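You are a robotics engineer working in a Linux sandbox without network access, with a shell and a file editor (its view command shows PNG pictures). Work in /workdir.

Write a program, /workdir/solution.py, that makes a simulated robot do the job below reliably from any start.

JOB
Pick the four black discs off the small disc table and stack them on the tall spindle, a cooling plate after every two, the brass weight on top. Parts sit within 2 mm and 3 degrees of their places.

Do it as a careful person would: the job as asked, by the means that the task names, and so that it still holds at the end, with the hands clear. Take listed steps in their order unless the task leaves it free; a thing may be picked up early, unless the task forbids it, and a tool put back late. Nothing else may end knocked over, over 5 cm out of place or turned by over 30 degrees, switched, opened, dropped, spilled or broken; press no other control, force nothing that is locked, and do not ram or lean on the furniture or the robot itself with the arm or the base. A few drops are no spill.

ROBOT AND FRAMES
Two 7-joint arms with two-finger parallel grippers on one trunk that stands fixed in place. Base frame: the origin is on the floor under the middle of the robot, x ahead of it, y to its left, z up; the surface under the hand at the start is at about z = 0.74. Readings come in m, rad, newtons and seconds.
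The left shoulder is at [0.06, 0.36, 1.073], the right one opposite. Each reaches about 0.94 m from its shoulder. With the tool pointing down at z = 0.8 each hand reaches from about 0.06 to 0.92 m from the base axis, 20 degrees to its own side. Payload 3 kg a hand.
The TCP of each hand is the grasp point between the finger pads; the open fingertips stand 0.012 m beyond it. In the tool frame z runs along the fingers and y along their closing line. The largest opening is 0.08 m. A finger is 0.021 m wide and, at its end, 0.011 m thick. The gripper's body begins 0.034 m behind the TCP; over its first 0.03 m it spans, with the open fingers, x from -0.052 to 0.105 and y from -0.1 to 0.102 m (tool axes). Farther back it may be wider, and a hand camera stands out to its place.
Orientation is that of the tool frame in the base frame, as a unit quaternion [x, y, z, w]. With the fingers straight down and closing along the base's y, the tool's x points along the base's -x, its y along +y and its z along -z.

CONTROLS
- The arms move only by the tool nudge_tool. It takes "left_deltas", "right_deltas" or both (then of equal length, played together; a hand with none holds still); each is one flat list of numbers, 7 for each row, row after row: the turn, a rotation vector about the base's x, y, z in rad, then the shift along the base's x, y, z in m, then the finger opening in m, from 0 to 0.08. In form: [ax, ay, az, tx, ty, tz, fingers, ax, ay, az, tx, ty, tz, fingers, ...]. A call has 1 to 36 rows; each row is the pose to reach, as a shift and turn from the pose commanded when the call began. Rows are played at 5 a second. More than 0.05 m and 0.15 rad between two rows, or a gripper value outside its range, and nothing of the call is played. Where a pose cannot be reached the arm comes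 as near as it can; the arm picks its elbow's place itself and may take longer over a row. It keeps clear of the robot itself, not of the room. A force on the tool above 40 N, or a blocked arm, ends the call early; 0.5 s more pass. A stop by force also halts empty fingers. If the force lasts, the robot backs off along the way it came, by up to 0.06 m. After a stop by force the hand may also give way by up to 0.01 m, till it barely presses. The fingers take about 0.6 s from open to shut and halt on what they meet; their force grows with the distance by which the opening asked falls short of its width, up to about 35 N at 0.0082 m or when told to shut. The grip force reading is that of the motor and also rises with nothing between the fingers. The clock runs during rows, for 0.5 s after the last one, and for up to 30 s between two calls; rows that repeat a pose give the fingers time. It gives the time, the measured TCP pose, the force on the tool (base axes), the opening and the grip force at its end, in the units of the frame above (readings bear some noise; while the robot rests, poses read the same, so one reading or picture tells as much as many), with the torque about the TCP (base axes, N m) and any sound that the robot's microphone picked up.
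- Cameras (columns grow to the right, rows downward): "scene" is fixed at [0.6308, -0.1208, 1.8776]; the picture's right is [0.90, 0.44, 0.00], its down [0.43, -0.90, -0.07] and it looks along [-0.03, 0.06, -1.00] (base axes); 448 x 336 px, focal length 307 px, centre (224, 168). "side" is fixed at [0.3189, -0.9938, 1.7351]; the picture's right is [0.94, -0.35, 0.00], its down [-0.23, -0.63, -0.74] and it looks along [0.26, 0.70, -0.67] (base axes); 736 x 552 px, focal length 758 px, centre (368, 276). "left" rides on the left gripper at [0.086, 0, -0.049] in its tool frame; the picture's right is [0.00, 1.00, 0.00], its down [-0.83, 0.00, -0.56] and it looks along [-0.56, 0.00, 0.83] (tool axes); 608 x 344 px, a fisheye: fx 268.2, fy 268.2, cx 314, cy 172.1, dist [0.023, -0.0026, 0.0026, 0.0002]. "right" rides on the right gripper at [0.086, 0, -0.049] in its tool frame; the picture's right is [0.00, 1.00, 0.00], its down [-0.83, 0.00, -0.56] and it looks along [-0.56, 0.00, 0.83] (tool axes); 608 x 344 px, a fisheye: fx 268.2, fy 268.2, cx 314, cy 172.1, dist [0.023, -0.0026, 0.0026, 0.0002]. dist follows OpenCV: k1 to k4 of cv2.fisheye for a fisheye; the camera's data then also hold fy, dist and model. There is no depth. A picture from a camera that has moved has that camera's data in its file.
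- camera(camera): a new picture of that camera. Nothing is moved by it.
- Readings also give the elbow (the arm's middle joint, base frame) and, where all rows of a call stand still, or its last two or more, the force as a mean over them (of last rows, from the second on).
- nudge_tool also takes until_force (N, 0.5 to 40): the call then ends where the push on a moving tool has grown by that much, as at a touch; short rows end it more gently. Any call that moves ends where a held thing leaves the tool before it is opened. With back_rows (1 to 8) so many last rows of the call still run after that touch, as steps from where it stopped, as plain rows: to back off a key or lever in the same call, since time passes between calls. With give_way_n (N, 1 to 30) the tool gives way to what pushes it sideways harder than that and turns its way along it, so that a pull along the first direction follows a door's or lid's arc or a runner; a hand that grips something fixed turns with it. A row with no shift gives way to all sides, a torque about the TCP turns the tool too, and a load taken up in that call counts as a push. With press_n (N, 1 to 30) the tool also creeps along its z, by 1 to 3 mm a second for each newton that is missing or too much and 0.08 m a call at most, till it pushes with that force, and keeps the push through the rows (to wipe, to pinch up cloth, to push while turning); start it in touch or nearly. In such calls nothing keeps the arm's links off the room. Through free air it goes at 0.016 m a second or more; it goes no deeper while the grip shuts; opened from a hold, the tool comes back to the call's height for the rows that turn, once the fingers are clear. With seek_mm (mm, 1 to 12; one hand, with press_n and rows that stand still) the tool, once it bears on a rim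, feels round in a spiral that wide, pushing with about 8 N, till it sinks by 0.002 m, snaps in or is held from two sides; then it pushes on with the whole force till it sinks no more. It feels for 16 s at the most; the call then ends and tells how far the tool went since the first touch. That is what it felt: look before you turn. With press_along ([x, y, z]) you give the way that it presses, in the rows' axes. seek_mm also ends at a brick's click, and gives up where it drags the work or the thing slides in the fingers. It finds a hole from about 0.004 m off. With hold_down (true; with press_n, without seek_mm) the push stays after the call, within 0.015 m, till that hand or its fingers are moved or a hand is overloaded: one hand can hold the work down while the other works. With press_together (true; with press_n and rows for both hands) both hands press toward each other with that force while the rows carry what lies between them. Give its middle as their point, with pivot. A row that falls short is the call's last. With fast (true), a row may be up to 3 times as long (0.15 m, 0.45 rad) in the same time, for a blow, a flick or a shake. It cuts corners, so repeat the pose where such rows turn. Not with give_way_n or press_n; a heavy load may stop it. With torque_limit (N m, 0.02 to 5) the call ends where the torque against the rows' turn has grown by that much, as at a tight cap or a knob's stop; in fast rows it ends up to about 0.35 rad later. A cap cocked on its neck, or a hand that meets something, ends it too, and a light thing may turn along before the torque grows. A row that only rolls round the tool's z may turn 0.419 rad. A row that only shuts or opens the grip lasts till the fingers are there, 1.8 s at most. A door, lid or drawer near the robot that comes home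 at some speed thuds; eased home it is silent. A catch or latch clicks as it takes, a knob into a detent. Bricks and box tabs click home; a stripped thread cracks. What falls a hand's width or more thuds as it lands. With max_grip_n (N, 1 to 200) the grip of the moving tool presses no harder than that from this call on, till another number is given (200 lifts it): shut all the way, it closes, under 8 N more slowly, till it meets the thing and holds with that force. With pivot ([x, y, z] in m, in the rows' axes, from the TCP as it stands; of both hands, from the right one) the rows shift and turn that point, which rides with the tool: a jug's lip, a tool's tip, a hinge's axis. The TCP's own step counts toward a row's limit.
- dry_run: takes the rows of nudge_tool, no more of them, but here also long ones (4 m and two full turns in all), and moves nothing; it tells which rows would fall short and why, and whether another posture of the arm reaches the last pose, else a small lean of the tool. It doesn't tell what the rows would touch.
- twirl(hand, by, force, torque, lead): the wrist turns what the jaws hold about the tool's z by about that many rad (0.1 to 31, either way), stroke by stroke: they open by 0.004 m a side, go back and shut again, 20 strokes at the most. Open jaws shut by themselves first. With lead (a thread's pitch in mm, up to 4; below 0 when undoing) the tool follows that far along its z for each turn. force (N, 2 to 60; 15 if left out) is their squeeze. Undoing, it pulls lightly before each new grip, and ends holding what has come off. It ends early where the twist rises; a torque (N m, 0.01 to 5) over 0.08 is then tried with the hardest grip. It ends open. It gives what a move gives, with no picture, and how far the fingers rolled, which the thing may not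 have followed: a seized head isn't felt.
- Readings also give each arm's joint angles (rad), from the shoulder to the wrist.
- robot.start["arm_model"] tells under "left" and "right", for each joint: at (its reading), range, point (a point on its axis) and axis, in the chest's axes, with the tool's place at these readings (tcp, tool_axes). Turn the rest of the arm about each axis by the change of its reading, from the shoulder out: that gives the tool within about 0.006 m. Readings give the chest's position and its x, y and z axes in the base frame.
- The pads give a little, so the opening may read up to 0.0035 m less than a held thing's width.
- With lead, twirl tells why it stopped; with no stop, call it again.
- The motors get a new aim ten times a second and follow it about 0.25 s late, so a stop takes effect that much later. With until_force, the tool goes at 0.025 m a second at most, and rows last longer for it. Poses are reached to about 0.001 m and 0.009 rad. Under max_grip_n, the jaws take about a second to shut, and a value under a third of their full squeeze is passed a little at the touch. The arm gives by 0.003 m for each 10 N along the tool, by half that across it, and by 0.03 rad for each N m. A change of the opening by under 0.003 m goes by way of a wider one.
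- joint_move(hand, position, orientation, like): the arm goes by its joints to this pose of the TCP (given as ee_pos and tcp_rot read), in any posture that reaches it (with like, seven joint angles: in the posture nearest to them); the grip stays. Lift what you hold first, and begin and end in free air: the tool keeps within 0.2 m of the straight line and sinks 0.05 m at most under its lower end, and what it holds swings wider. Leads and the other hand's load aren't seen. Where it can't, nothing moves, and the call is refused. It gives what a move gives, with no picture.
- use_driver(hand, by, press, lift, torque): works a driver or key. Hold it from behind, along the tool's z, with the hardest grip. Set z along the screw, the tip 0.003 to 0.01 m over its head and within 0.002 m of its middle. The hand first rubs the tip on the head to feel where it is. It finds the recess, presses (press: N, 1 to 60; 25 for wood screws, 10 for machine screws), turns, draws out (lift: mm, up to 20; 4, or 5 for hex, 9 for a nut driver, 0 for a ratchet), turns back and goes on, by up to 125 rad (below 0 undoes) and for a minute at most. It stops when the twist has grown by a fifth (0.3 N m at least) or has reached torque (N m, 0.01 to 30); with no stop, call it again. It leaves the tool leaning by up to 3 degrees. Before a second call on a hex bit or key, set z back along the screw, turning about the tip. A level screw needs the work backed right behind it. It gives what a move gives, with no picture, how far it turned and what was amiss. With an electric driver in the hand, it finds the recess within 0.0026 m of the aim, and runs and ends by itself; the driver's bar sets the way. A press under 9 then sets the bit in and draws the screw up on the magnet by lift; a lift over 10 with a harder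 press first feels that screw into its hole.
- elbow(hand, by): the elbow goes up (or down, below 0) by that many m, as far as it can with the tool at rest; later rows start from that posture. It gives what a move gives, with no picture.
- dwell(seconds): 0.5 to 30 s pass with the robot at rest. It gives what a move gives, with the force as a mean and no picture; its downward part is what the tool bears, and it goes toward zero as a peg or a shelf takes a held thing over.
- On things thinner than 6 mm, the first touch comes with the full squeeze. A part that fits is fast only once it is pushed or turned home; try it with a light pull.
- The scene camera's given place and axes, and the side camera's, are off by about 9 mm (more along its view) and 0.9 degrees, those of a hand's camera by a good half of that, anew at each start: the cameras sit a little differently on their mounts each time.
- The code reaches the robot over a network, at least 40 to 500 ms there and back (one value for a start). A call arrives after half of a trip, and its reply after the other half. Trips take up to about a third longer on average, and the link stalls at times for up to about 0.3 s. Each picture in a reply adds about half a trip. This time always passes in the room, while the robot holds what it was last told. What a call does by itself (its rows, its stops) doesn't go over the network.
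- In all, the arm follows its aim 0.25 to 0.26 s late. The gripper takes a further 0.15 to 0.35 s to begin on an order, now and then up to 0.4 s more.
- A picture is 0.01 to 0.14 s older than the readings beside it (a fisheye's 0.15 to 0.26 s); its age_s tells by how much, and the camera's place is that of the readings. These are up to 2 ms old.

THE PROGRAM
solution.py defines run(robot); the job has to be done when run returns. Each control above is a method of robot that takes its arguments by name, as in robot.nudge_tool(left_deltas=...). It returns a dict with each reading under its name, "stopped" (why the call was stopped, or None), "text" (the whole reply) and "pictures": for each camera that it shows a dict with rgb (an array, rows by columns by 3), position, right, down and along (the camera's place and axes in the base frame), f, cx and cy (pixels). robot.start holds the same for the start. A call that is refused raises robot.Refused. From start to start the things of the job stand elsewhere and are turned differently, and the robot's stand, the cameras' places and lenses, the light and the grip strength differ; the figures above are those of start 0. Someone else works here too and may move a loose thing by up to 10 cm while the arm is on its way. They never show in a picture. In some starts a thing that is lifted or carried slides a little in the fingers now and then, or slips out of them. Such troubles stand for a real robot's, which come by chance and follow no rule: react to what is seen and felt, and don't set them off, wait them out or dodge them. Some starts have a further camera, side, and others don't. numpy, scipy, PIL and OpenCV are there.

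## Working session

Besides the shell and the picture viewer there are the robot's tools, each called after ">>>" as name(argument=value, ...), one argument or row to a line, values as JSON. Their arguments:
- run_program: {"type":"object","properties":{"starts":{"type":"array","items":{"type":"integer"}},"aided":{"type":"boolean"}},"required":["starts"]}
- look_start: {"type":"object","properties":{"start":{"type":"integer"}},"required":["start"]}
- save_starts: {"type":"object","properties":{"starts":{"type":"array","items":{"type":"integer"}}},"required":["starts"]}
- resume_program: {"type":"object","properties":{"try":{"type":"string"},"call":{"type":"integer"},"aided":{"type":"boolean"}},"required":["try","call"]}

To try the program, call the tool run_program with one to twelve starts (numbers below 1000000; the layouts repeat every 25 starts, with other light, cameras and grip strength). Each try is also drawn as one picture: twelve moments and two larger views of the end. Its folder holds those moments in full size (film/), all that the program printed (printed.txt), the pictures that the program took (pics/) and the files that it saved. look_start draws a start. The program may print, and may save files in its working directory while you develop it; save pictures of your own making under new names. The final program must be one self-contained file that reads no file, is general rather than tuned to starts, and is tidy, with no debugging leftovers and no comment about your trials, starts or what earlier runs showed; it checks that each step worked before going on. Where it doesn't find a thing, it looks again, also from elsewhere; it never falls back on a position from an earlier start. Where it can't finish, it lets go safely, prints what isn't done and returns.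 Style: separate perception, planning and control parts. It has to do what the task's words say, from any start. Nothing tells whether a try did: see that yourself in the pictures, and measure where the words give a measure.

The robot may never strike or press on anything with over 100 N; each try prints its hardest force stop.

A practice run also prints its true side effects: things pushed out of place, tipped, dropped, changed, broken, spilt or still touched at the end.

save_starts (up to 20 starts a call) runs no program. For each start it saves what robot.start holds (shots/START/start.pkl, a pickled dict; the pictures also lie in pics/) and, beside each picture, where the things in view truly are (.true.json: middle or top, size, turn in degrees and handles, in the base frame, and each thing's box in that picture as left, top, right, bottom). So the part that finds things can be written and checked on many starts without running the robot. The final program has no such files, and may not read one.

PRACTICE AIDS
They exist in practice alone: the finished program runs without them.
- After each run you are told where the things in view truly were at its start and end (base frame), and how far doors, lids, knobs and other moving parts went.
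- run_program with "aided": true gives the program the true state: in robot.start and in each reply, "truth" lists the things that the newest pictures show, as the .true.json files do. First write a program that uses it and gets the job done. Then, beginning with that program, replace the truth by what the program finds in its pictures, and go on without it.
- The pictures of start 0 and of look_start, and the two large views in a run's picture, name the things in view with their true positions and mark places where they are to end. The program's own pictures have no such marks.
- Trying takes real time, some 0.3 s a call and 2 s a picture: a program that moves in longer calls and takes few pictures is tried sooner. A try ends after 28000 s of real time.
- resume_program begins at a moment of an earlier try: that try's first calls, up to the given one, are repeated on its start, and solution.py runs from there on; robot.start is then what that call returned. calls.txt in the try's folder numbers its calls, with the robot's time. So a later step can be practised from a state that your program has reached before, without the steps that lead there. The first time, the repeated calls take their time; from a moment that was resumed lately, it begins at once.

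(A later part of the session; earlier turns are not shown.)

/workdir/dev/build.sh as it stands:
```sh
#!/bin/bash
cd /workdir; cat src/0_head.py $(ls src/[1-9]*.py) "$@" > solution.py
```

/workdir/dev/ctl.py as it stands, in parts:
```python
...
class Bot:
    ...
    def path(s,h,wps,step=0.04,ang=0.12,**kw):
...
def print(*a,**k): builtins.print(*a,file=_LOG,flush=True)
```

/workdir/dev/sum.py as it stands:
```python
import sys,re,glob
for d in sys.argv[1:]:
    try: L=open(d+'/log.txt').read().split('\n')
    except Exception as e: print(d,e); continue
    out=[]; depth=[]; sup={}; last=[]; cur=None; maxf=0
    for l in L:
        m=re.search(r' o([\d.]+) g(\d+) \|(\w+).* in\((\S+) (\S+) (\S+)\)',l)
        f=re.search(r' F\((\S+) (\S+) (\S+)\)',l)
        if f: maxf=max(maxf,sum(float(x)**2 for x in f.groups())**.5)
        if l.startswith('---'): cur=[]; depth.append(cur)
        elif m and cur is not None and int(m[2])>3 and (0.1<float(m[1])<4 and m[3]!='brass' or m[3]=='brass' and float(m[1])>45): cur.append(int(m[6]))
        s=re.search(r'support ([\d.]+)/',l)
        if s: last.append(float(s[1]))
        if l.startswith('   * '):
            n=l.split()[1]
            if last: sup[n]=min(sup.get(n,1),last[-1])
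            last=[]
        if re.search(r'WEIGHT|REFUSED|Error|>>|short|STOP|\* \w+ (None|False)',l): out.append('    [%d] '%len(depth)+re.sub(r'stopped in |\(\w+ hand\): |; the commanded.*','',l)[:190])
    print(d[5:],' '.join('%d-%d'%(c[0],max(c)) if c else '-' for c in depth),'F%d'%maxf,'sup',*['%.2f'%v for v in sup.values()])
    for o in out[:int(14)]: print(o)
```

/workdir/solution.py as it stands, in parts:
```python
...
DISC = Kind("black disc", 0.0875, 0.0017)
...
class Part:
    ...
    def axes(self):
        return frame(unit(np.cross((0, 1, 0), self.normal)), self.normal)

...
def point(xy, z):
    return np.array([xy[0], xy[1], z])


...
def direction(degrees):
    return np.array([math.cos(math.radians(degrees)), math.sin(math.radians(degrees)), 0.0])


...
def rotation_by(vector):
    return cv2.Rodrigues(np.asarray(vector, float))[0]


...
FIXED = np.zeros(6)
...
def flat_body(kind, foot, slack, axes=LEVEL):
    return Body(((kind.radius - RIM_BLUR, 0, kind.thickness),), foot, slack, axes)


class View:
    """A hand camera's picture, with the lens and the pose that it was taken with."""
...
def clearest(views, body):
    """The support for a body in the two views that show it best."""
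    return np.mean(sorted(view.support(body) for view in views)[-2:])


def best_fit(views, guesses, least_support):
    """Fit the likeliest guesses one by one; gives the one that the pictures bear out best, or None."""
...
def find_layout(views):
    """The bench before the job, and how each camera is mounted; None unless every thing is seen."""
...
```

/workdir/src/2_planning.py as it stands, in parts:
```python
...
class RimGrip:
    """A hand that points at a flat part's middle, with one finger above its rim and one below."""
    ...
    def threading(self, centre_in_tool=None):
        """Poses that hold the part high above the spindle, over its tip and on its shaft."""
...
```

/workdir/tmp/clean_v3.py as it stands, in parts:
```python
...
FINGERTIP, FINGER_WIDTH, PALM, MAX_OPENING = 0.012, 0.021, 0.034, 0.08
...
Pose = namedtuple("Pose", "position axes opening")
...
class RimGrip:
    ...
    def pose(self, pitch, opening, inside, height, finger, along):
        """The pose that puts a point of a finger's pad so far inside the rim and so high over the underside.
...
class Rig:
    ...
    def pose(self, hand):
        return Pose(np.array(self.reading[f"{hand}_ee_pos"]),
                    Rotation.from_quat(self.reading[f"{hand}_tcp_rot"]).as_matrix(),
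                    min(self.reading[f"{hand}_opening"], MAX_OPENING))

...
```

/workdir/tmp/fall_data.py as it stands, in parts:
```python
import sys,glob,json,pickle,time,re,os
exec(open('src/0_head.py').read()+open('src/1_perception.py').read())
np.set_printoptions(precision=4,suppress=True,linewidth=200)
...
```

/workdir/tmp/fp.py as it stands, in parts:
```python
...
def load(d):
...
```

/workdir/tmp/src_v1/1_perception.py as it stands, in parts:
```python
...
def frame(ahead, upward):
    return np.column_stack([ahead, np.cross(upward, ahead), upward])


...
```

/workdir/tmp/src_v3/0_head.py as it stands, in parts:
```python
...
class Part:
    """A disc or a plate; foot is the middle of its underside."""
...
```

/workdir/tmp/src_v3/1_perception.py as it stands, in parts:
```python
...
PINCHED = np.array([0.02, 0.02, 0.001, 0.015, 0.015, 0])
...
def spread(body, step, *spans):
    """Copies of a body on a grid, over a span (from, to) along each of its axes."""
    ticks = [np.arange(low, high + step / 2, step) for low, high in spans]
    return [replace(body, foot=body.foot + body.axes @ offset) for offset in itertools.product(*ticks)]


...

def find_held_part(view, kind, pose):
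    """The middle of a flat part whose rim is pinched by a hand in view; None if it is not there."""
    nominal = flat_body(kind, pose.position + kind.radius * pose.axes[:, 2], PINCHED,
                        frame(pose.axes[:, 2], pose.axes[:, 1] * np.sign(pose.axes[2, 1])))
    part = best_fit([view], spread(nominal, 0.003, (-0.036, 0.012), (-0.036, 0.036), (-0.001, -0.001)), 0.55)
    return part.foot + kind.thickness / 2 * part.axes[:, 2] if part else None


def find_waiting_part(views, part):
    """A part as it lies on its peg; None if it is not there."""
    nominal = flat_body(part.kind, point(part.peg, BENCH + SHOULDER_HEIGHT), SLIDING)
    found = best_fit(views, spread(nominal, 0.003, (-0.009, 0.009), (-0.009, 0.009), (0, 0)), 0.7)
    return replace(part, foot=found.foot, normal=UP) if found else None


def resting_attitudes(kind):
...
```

View /workdir/runs/053_start112/film.png

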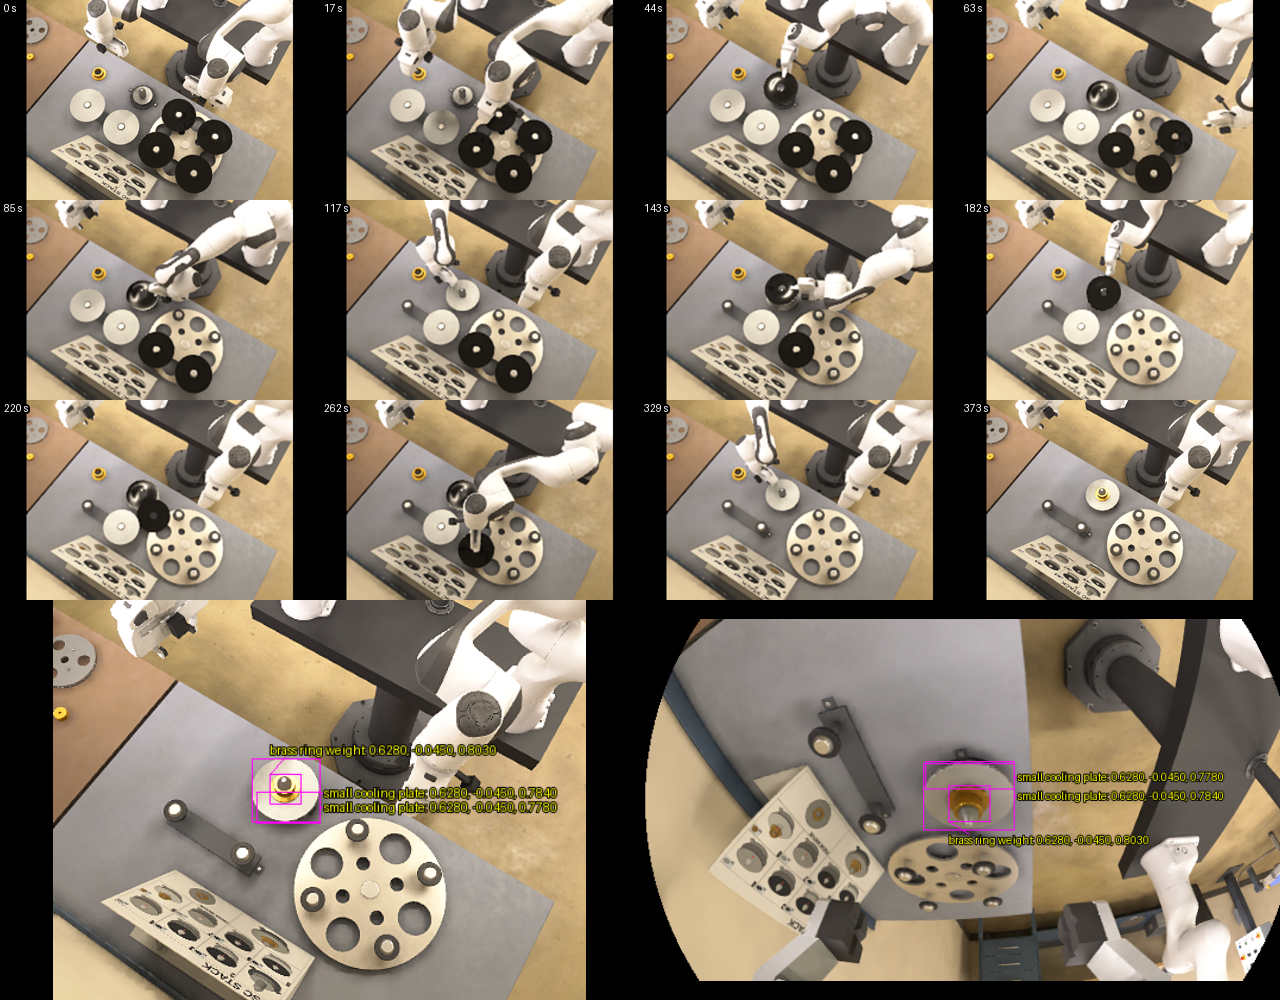

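```bash
cd /workdir && ls runs/053_start112/pics/*.png | xargs -n1 basename | tr '\n' ' '; sed -n 88,108p runs/053_start112/calls.txt | tr '\n' ';'
```

```text
000_left.png 000_right.png 000_scene.png 000_side.png 002_left.png 004_left.png 007_left.png 009_left.png 011_right.png 014_right.png 016_right.png 018_right.png 033_right.png 036_right.png 042_left.png 044_right.png 055_right.png 058_right.png 064_left.png 065_right.png 076_left.png 079_left.png 085_left.png 086_right.png 096_right.png 100_right.png 106_left.png 107_right.png 117_right.png 120_right.png 122_right.png 126_right.png 128_right.png 130_right.png 136_left.png 137_right.png 140_right.png 142_right.png 144_right.png 146_right.png 166_left.png 167_right.png 176_right.png 179_right.png 186_left.png 187_right.png 197_left.png 200_left.png 207_left.png 208_right.png 212_right.png 218_right.png 226_left.png 227_right.png 88 162.9 s dry_run;89 164.4 s nudge_tool;90 168.4 s nudge_tool;91 170.3 s nudge_tool;92 173.2 s nudge_tool;93 176.6 s nudge_tool;94 176.7 s camera;95 177.8 s nudge_tool;96 179.8 s nudge_tool;97 179.9 s camera;98 181.3 s nudge_tool;99 181.4 s camera;100 182.4 s nudge_tool;101 184.8 s nudge_tool;102 184.9 s camera;103 186.4 s nudge_tool;104 186.5 s camera;105 188.6 s joint_move;106 188.7 s camera;107 190.3 s nudge_tool;108 197.2 s nudge_tool;
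```

```bash
cd /workdir && python3 -c "
from PIL import Image
d='runs/053_start112/pics/'
fs=['117_right','120_right','122_right','126_right','128_right','130_right']
ims=[Image.open(d+f+'.png').convert('RGB').crop((220,90,420,250)).resize((500,400),Image.LANCZOS) for f in fs]
W=Image.new('RGB',(1500,800))
for i,im in enumerate(ims): W.paste(im,((i%3)*500,(i//3)*400))
W.save('tmp/v112.png')
"
cat > tmp/peek.py <<'EOF'
import numpy as np
from scipy.spatial.transform import Rotation
def run(robot):
    s = robot.start
    h = 'left'
    r = robot.camera(camera='right')
    R = Rotation.from_quat(r[h+'_tcp_rot']).as_matrix() if h+'_tcp_rot' in r else Rotation.from_quat(s[h+'_tcp_rot']).as_matrix()
    print(s['stopped'], s[h+'_ee_pos'], s[h+'_contact_force'], s[h+'_opening'], s[h+'_finger_force'])
    for t in r['truth']:
        if np.linalg.norm(np.array(t['centre'])-s[h+'_ee_pos'])<0.12 and t['centre'][2]>0.79: print(t['centre'], t['tilt'], np.round(1e3*R.T@(np.array(t['centre'])-s[h+'_ee_pos'])))
EOF
```

```text
(no output)
```

View /workdir/tmp/v112.png

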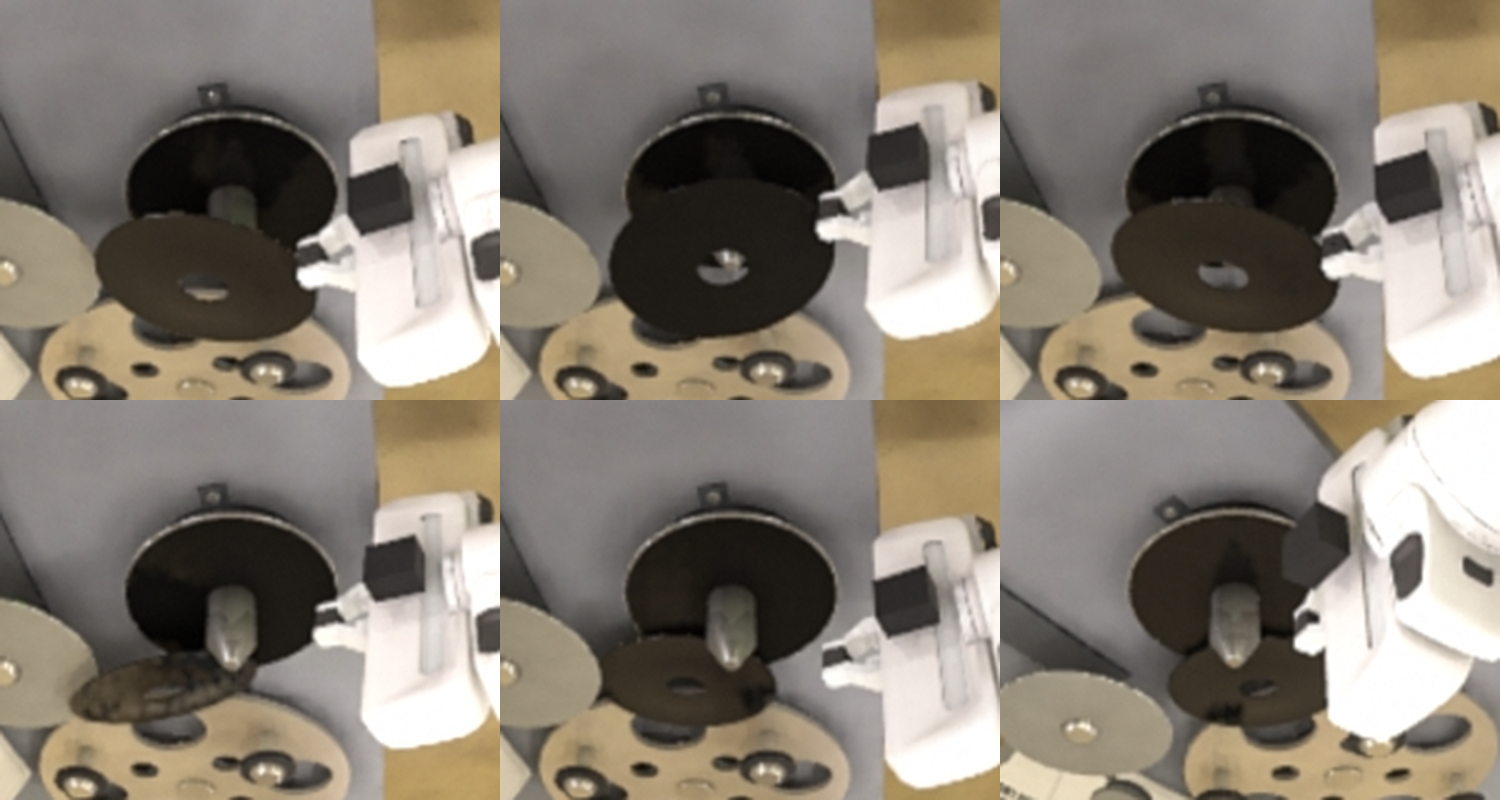

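```bash
cd /workdir && cp tmp/peek.py solution.py
```

```text
(no output)
```

>>> resume_program(
  try="053_start112",
  call=92,
  aided=true,
)

```text
start 112: the program ran to its end; ended at 172 s after 1 calls; force stops 2, the hardest at 40 N; side effects: single is still touched; picture: runs/054_start112/film.png
truly, at the start (base frame, m): black disc middle [0.629, 0.383, 0.813], turned -90.0 degrees; black disc middle [0.629, 0.176, 0.813], turned -90.0 degrees; small cooling plate middle [0.836, -0.03, 0.813], turned -90.0 degrees; black disc middle [0.836, 0.383, 0.813], turned -90.0 degrees; black disc middle [0.836, 0.176, 0.813], turned -90.0 degrees; small cooling plate middle [0.836, -0.24, 0.813], turned -90.0 degrees; brass ring weight middle [0.646, -0.329, 0.757], turned 86.0 degrees
truly, at the end (base frame, m): black disc middle [0.628, -0.045, 0.782], turned -82.0 degrees; black disc middle [0.628, -0.045, 0.78], turned -105.0 degrees; small cooling plate middle [0.837, -0.029, 0.813], turned -89.0 degrees; black disc middle [0.628, -0.045, 0.794], turned -90.0 degrees; black disc middle [0.838, 0.178, 0.821], turned -89.0 degrees; small cooling plate middle [0.721, -0.113, 0.766], turned -147.0 degrees; brass ring weight middle [0.646, -0.329, 0.757], turned 86.0 degrees; leaflet middle [1.044, 0.045, 0.873], turned -89.0 degrees
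stopped in row 4 (left hand): the held thing left the tool; the commanded pose is now the measured one [0.7956, 0.1368, 0.8447] [2.5, 2.6, 9.2] 0.0096 27.0
[0.838, 0.178, 0.822] 18 [ 2. 17. 61.]
```

```bash
cd /workdir && dev/build.sh dev/harness.py dev/spy_run.py
```

```text
(no output)
```

>>> run_program(
  starts=[112,116],
  aided=true,
)

```text
start 112: the program ran to its end; ended at 278 s after 142 calls; force stops 0; side effects: none; picture: runs/055_start112/film.png
truly, at the start (base frame, m): black disc middle [0.629, 0.383, 0.813], turned -90.0 degrees; black disc middle [0.629, 0.176, 0.813], turned -90.0 degrees; small cooling plate middle [0.836, -0.03, 0.813], turned -90.0 degrees; black disc middle [0.836, 0.383, 0.813], turned -90.0 degrees; black disc middle [0.836, 0.176, 0.813], turned -90.0 degrees; small cooling plate middle [0.836, -0.24, 0.813], turned -90.0 degrees; brass ring weight middle [0.646, -0.329, 0.757], turned 86.0 degrees
truly, at the end (base frame, m): black disc middle [0.628, -0.045, 0.776], turned -102.0 degrees; black disc middle [0.628, -0.045, 0.775], turned -106.0 degrees; small cooling plate middle [0.628, -0.045, 0.784], turned -75.0 degrees; black disc middle [0.628, -0.045, 0.781], turned -90.0 degrees; black disc middle [0.628, -0.045, 0.782], turned -113.0 degrees; small cooling plate middle [0.628, -0.045, 0.778], turned -77.0 degrees; brass ring weight middle [0.628, -0.045, 0.803], turned 86.0 degrees
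Done: four discs, two cooling plates and the brass weight are on the spindle.

start 116: the program ran to its end; ended at 295 s after 138 calls; force stops 0; side effects: none; picture: runs/055_start116/film.png
truly, at the start (base frame, m): black disc middle [0.579, 0.284, 0.813], turned -90.0 degrees; black disc middle [0.579, 0.077, 0.813], turned -90.0 degrees; small cooling plate middle [0.786, -0.13, 0.813], turned -90.0 degrees; black disc middle [0.786, 0.284, 0.813], turned -90.0 degrees; black disc middle [0.786, 0.077, 0.813], turned -90.0 degrees; small cooling plate middle [0.786, -0.34, 0.813], turned -90.0 degrees; brass ring weight middle [0.534, -0.292, 0.757], turned -176.0 degrees
truly, at the end (base frame, m): black disc middle [0.578, -0.145, 0.776], turned -108.0 degrees; black disc middle [0.578, -0.145, 0.775], turned -108.0 degrees; small cooling plate middle [0.578, -0.145, 0.784], turned -114.0 degrees; black disc middle [0.578, -0.145, 0.781], turned -92.0 degrees; black disc middle [0.578, -0.145, 0.782], turned -114.0 degrees; small cooling plate middle [0.578, -0.145, 0.778], turned -105.0 degrees; brass ring weight middle [0.578, -0.145, 0.803], turned -174.0 degrees
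Done: four discs, two cooling plates and the brass weight are on the spindle.
```

```bash
cd /workdir && python3 dev/sum.py runs/055* | grep -v 'changed by as' | cut -c1-200; awk '/^---/{n++} n==5' runs/055_start112/log.txt | grep -v -E 'cam |[lr]j |find_weight' | cut -c1-150 | head -16; cat dev/lifts.py | head -30; python3 dev/lifts.py runs/03[3-8]* runs/040* runs/05[025]* 2>&1 | tail -20
```

```text
055_start112 57-57 56-57 66-67 60-62 60-60 66-67 9-10 F16 sup 0.75 0.68 0.88 0.83 0.69
055_start116 59-59 55-56 67-67 64-64 69-69 71-71 11-14 F21 sup 0.77 0.76 0.87 0.88 0.86
--- black disc left [0.8373 0.1753 0.812 ] 1 (52, 0.016) 43 21
93 ln t177 (0.775 0.118 0.867) p52 F(-0 0 -0) o60.2 g0 |black (0.836 0.176 0.813) t0 in(1 33 95)
94 ln t181 (0.798 0.139 0.811) p52 F(0 -0 -1) o60.2 g0 |black (0.836 0.176 0.813) t0 in(1 43 31)
95 ln t183 (0.800 0.140 0.822) p50 F(-1 -0 16) o30.8 g27 |black (0.838 0.177 0.817) t10 in(2 37 38)
96 ln t186 (0.787 0.132 0.951) p-0 F(-0 0 -1) o1.3 g27 |black (0.831 0.173 0.951) t0 in(0 -0 60)
97 ln t190 (0.564 -0.069 0.873) p5 F(0 -0 1) o1.3 g27 |black (0.619 -0.048 0.866) t6 in(0 -1 59)
     fit [ 0.6205 -0.0513  0.866 ] support 0.83/0.55
   * find_held_part [ 0.6206 -0.0511  0.8666] 0.3s
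99 ln t191 (0.572 -0.063 0.870) p7 F(1 -1 0) o1.3 g27 |black (0.627 -0.042 0.863) t7 in(1 -0 60)
100 ln t193 (0.574 -0.065 0.837) p12 F(1 -3 2) o1.3 g26 |black (0.628 -0.045 0.824) t12 in(-0 -0 59)
     fit [ 0.63   -0.0475  0.823 ] support 0.79/0.55
   * find_held_part [ 0.6301 -0.0475  0.8237] 0.3s
102 ln t194 (0.574 -0.064 0.836) p12 F(1 1 1) o12.3 g0 |black (0.628 -0.045 0.823) t12 in(-1 -0 58)
103 ln t198 (0.545 -0.077 0.791) p54 F(0 -1 -0) o24.4 g0 |black (0.628 -0.045 0.775) t0 in(1 63 65)
104 ln t200 (0.517 -0.086 1.029) p51 F(1 -1 -0) o24.4 g0
     fit [ 0.6283 -0.0467  0.7807] support 0.99/0.70
import sys,re,math
for d in sys.argv[1:]:
    try: L=open(d+'/log.txt').read().split('\n')
    except Exception: continue
    rows=[];cur=None;gmax=0
    for l in L:
        if l.startswith('---'):
            cur={'kind':'c' if 'plate' in l else 'w' if ('brass' in l or 'weight' in l) else 'd','hand':'l' if 'left' in l else 'r','s':[],'stop':0}; rows.append(cur); continue
        m=re.search(r'^\d+ (\w)n t\d+ \(.*?\) p(-?\d+) F\(.*?\) o([\d.]+) g(\d+)(?: \|(\w+).* t(\d+) in\((\S+) (\S+) (\S+)\))?',l)
        if m and cur is not None and int(m[4])>8:
            gmax=max(gmax,int(m[4]))
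            if 'left the tool' in l: cur['stop']+=1
            if m[5] and cur['kind']!='w':
                R=89 if m[5]=='small' else 87.5
                y,z=int(m[8]),int(m[9]); rel=math.radians(int(m[2])-int(m[6]))
                cur['s'].append((z-R*math.cos(rel),float(m[3]),int(m[4])))
    out=[]
    for r in rows:
        if not r['s']: continue
        s=r['s']; held=[x for x in s if 0.1<x[1]<4]
        out.append('%s%s %4.0f>%4s g%2d%s'%('P' if r['kind']=='c' else 'd',r['hand'],s[0][0],'%.0f'%held[0][0] if held else 'DROP',held[0][2] if held else 0,'!' if r['stop'] else ' '))
    print(d[5:].ljust(12),'G%2d'%gmax,' |'.join(out))
036_start6   G45 dl  -25> -26 g44  |dl  -27> -32 g44  |dl  -37> -23 g44  |Pr  -28> -31 g44  |dl  -24> -22 g44! |dl  -21> -18 g44  |Pr  -23> -19 g44  |Pl  -30>  -9 g44 
037_start13  G34 dl  -23> -26 g34  |dl  -28> -30 g34  |dl  -25> -24 g34  |Pr  -22> -21 g34  |Pr  -25> -24 g34  |dl  -31> -32 g 9  |dl  -22> -21 g14  |dl  -21> -16 g34  |Pr  -20> -10 g34!
037_start7   G38 dl  -26> -32 g37  |dl  -25> -22 g37  |dl  -23> -24 g37  |Pr  -24> -20 g38  |Pr  -30> -31 g37  |dl  -24> -24 g37  |dl  -22> -22 g37  |dl  -21> -22 g37  |Pr  -24> -25 g38 
038_start11  G26 dl  -27> -21 g26! |dl  -29> -32 g25  |Pr  -22> -15 g25! |dl  -30> -22 g25! |dl  -22>DROP g 0  |Pr  -24> -23 g25 
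038_start19  G45 dl  -29> -30 g45  |dl  -28> -30 g45  |Pr  -23> -23 g44  |dl  -29> -30 g45  |dl  -19> -18 g45  |Pr  -22> -24 g44 
038_start5   G34 dl  -26> -26 g34  |dl  -29> -30 g34  |Pr  -22> -22 g34  |dl  -28> -24 g34  |dl  -24> -20 g34  |Pr  -22> -22 g34 
038_start8   G26 dl  -27> -30 g26  |dl  -25> -21 g26! |Pr  -26> -25 g26! |dl  -29>DROP g 0  |dl  -23>DROP g 0  |Pr  -25> -24 g26 
040_start101 G28 dl  -29> -34 g27  |dl  -29> -32 g25  |Pr  -23> -23 g27  |dl  -29> -30 g27  |dl  -27>  30 g20! |dl  -22> -24 g27  |Pr  -23> -20 g27 
050_start101 G28 dl  -24> -24 g26  |dl  -28> -26 g28 
050_start77  G45 dl  -28> -20 g23! |dl  -30> -20 g23! |Pr  -24> -13 g26! |dl  -28> -19 g23! |dl  -19>  -2 g44! |Pr  -24> -15 g26!
050_start78  G33 dl  -28> -20 g28! |dl  -25> -17 g32! |Pr  -23> -16 g32! |dl  -24> -14 g29! |dl  -25> -14 g21  |Pr  -24> -12 g32!
050_start79  G36 dl  -24> -14 g19! |dl  -28> -20 g20! |Pr  -23> -12 g21! |dl  -28> -19 g35! |dl  -26> -18 g19! |Pr  -22> -13 g21!
052_start83  G25 dl  -26> -30 g24  |dl  -25> -24 g24  |Pr  -23> -18 g25! |dl  -25> -24 g24  |dl  -27> -30 g24  |Pr  -26> -28 g24 
052_start84  G35 dl  -23> -24 g34  |dl  -27> -28 g34  |Pr  -25> -25 g34  |dl  -29> -30 g34  |dl  -29> -34 g34  |Pr  -30> -20 g34!
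052_start85  G44 dl  -28> -28 g43  |dl  -29> -30 g43  |Pr  -26> -24 g43  |dl  -29> -30 g43  |dl  -30>DROP g 0  |Pr  -25> -23 g44 
052_start86  G37 dl  -28> -30 g36  |dl  -29> -22 g36! |Pr  -23> -23 g36  |dl  -27> -30 g36  |dl  -22> -22 g36  |Pr  -22> -21 g36 
052_start87  G28 dl  -25> -24 g28  |dl  -23> -17 g28! |Pr  -29> -23 g28  |dl  -29> -32 g28  |dl  -28> -30 g28  |Pr  -25> -25 g28 
052_start88  G37 dl  -25> -24 g36  |dl  -27> -28 g36  |Pr  -30> -32 g36  |dl  -24> -26 g36  |dl  -30> -28 g36  |Pr  -20> -13 g36!
055_start112 G28 dl  -25> -30 g27  |dl  -28> -32 g27  |Pr  -25> -23 g27  |dl  -30> -28 g27  |dl  -29> -28 g27  |Pr  -22> -23 g27 
055_start116 G40 dl  -29> -28 g40  |dl  -29> -32 g40  |Pr  -21> -22 g40  |dl  -24> -24 g40  |dl  -21> -18 g40  |Pr  -23> -18 g39 
```

```bash
cd /workdir && cp tmp/clean_v3.py solution.py && cat > tmp/j112.py <<'EOF'
import sys, json, glob
sys.path.insert(0,'/workdir')
from solution import *
from PIL import Image, ImageDraw
np.set_printoptions(precision=4, suppress=True)
d='runs/053_start112/pics/'
def V(n,m=None):
    j=json.load(open(d+n+'.json')); j['rgb']=np.array(Image.open(d+n+'.png').convert('RGB'))
    h=n.split('_')[1]
    return View(h,j,FIXED if m is None else m[h])
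views=[V(n) for n in '002_left 004_left 007_left 009_left 011_right 014_right 016_right 018_right'.split()]
w,m=find_layout(views)
print(w.spindle,[p.foot for p in w.waiting])
W=Image.new('RGB',(1500,800))
for i,n in enumerate(('096_right','117_right','120_right','122_right','176_right','179_right')):
    v=V(n,m)
    g=[flat_body(DISC,point(w.spindle+(x,y),z),np.array([.01,.01,.01,.1,.1,0]),rotation_by(math.radians(t)*direction(111))) for x in np.arange(-.01,.035,.004) for y in np.arange(-.02,.03,.005) for z in np.arange(0.83,0.875,0.006) for t in range(-12,30,6)]
    b=best_fit([v],g,0.3); nn=b.axes[:,2]
    print(n,b.foot, 'tilt %.1f'%math.degrees(math.acos(nn[2])),'low side az %.0f'%math.degrees(math.atan2(nn[1],nn[0])), clearest([v],b))
    im=Image.open(d+n+'.png').convert('RGB').crop((290,120,390,200)).resize((500,400),Image.LANCZOS)
    W.paste(im,((i%3)*500,(i//3)*400))
W.save('tmp/v112.png')
EOF
OMP_NUM_THREADS=1 python3 tmp/j112.py
```

```text
[ 0.6285 -0.0458] [array([0.63  , 0.1766, 0.812 ]), array([0.6304, 0.383 , 0.812 ]), array([0.837, 0.176, 0.812]), array([0.8374, 0.3829, 0.812 ]), array([ 0.8367, -0.0309,  0.812 ]), array([ 0.8367, -0.2412,  0.812 ])]
096_right [ 0.6256 -0.0371  0.8591] tilt 2.7 low side az -42 0.6527777777777778
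117_right [ 0.6523 -0.0327  0.8551] tilt 10.5 low side az 21 0.9166666666666666
120_right [ 0.6361 -0.0395  0.8444] tilt 8.0 low side az -161 0.8888888888888888
122_right [ 0.6353 -0.0431  0.8551] tilt 11.2 low side az 21 0.9166666666666666
176_right [ 0.6289 -0.0437  0.8648] tilt 5.9 low side az 19 0.9166666666666666
179_right [ 0.6287 -0.0444  0.8318] tilt 9.9 low side az 18 0.9305555555555556
```

View /workdir/tmp/v112.png

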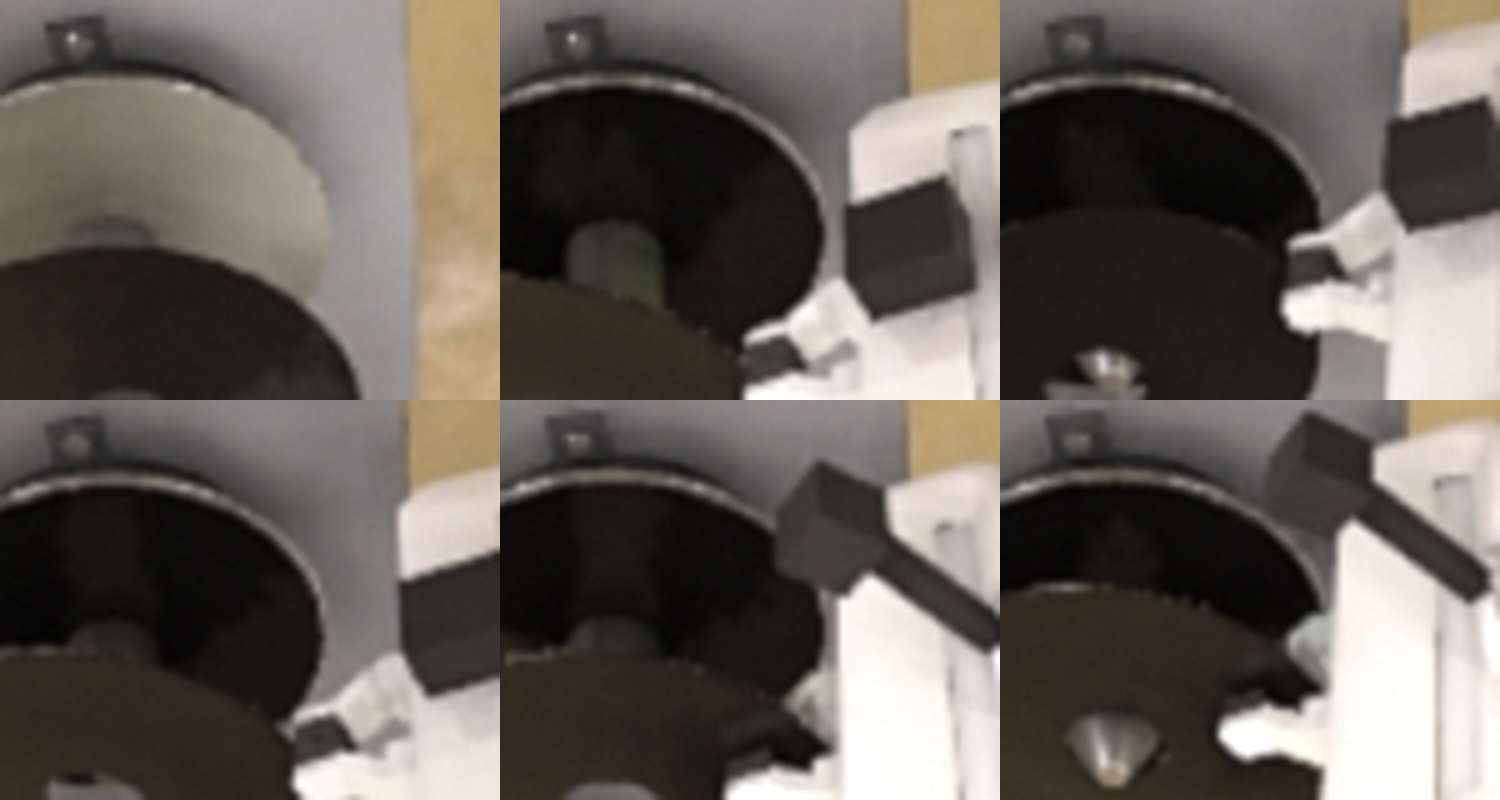

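```bash
cd /workdir && cat > tmp/j112b.py <<'EOF'
exec(open('tmp/j112.py').read().split("W=Image.new")[0])
seat=Part(DISC,point(w.spindle,0.7804)); g=RimGrip(seat,1,21)
over=g.threading()[1]
v=V('117_right',m)
mid=find_held_part(v,DISC,over); print('pose',over.position,'found',mid,'in tool',over.axes.T@(mid-over.position))
print('true in tool',over.axes.T@(np.array([0.6523,-0.0327,0.856])-over.position))
over2=g.threading(over.axes.T@(mid-over.position))[1]; print(over2.position-over.position)
v=V('122_right',m)
mid=find_held_part(v,DISC,over2); print('found',mid,'in tool',over2.axes.T@(mid-over2.position))
print('true in tool',over2.axes.T@(np.array([0.6353,-0.0431,0.856])-over2.position))
EOF
OMP_NUM_THREADS=1 python3 tmp/j112b.py
```

```text
[ 0.6285 -0.0458] [array([0.63  , 0.1766, 0.812 ]), array([0.6304, 0.383 , 0.812 ]), array([0.837, 0.176, 0.812]), array([0.8374, 0.3829, 0.812 ]), array([ 0.8367, -0.0309,  0.812 ]), array([ 0.8367, -0.2412,  0.812 ])]
pose [ 0.5658 -0.0698  0.8711] found [ 0.6539 -0.036   0.8611] in tool [ 0.     -0.0001  0.0949]
true in tool [ 0.0037 -0.0051  0.0951]
[-0.0254 -0.0098  0.0029]
found [ 0.6279 -0.0571  0.8643] in tool [-0.0103 -0.0003  0.0903]
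true in tool [ 0.     -0.0073  0.103 ]
```

```bash
cd /workdir && python3 - <<'EOF'
s=open('src/1_perception.py').read()
a=s.index('def find_held_part('); b=s.index('def find_waiting_part(')
s=s[:a]+'''def find_held_part(view, kind, pose):
    """The middle of a flat part whose rim is pinched by a hand in view; None if it is not there.

    A part that has slid out to the fingertips may droop.
    """
    in_line, guesses = frame(pose.axes[:, 2], pose.axes[:, 1] * np.sign(pose.axes[2, 1])), []
    for droop, deepest in ((0, 0.036), (2.5, 0.003), (5, 0), (8, 0), (11, 0)):
        axes = in_line @ rotation_by((0, math.radians(droop), 0))
        nominal = flat_body(kind, pose.position + kind.radius * axes[:, 0], PINCHED, axes)
        guesses += spread(nominal, 0.003, (-deepest, FINGERTIP), (-0.036, 0.036), (-0.001, -0.001))
    part = best_fit([view], guesses, 0.55)
    return part.foot + kind.thickness / 2 * part.axes[:, 2] if part else None


'''+s[b:]
open('src/1_perception.py','w').write(s)
EOF
dev/build.sh; cat > tmp/j112c.py <<'EOF'
exec(open('tmp/j112.py').read().split("W=Image.new")[0])
import importlib.util
sp=importlib.util.spec_from_file_location('old','tmp/clean_v3.py'); old=importlib.util.module_from_spec(sp); sys.modules['old']=old; sp.loader.exec_module(old)
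seat=Part(DISC,point(w.spindle,0.7804)); g=RimGrip(seat,1,21)
rng=np.random.default_rng(0)
for n,true,dep in (('117_right',[0.6523,-0.0327],0.0675),('122_right',[0.6353,-0.0431],0.086),('176_right',[0.6289,-0.0437],0.0675)):
    v=V(n,m); E=[]
    for k in range(12):
        over=g.threading(np.array([0,0,dep]))[1]
        over=Pose(over.position+rng.normal(0,0.001,3),rotation_by(rng.normal(0,0.006,3))@over.axes,0)
        E.append([np.nan if (r:=f(v,DISC,over)) is None else 1e3*np.linalg.norm(r[:2]-true) for f in (old.find_held_part,find_held_part)])
    print(n); print(np.round(np.array(E).T,1))
EOF
OMP_NUM_THREADS=1 python3 tmp/j112c.py | tail -9; cat tmp/mcw.py
```

```text
117_right
[[ 8.7  5.5  3.  15.7  5.4  2.7 13.8  3.   7.3  4.3  6.3  7.9]
 [ 0.7  0.8  1.   1.2  0.8  1.   1.   0.6  0.3  1.9  1.4  0.5]]
122_right
[[23.  17.  21.8 14.6  7.3 17.6 16.7 17.8 15.9 14.9 15.1 15.2]
 [ 0.2  1.4  1.4  1.5  1.3  0.9  1.8  1.3  1.1  0.9  1.5  1.4]]
176_right
[[2.1 1.8 1.9 1.1 2.1 2.5 1.  1.6 1.9 1.  2.1 2.1]
 [2.1 1.8 1.9 1.1 2.1 2.5 1.  1.6 1.9 1.  2.1 2.1]]
exec(open('tmp/plan_test.py').read().split("if __name__")[0])
def case(new,r):
    w=truth_world(0); new=np.array(new); d=new-w.spindle
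    w.spindle=new; w.table=w.table+d; w.pegs=[p+d for p in w.pegs]; w.waiting=[]; w.stacked=list(ORDER)
    w.weight=point(new+r,BENCH); t0=time.time()
    p=next(plan_weight_picks(w,arms),None); cyl=obstacles(w,'weight')
    if p is None: return 'NONE %s %s'%(new,np.round(r,3))
    return 'p%d %s %s %s y%s room %.0f lift %.0f way %.0f %s %.0fs'%(round(np.degrees(np.arccos(-p.reaching[0].axes[2,2]))),new,np.round(r,3),p.hand,p.reaching[0].axes[:2,1].round(2),1e3*hand_clearance(p.reaching,cyl,0),1e3*hand_clearance([q._replace(opening=0.054) for q in p.lifting],cyl,0),1e3*ways_out(w)[0][0],np.round((p.lifting[1].position-p.reaching[-1].position)*1e3),time.time()-t0)
if len(sys.argv)==1:
    for new,r in (([0.628,-0.145],[0.174,0.113]),([0.528,-0.095],[0.134,0.007]),([0.628,-0.145],[0.136,-0.03]),([0.628,-0.045],[0.101,0.089])): print(case(new,np.array(r)))
else:
    rng=np.random.default_rng(int(sys.argv[1])); w=truth_world(0)
    for i in range(int(sys.argv[2])):
        new=np.array([rng.choice([0.528,0.578,0.628]),rng.choice([-0.195,-0.145,-0.095,-0.045,0.005])])
        while True:
            r=rng.uniform((-0.11,-0.36),(0.2,0.16))
            if np.linalg.norm(r)>0.114 and np.linalg.norm(w.spindle+r-w.table)>0.218 and not (r[0]>0.14 and -0.27<r[1]<0.09) and min(np.linalg.norm(r-(0,s*.08)) for s in (1,-1))>0.055: break
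        print(case(new,r),flush=True)
```

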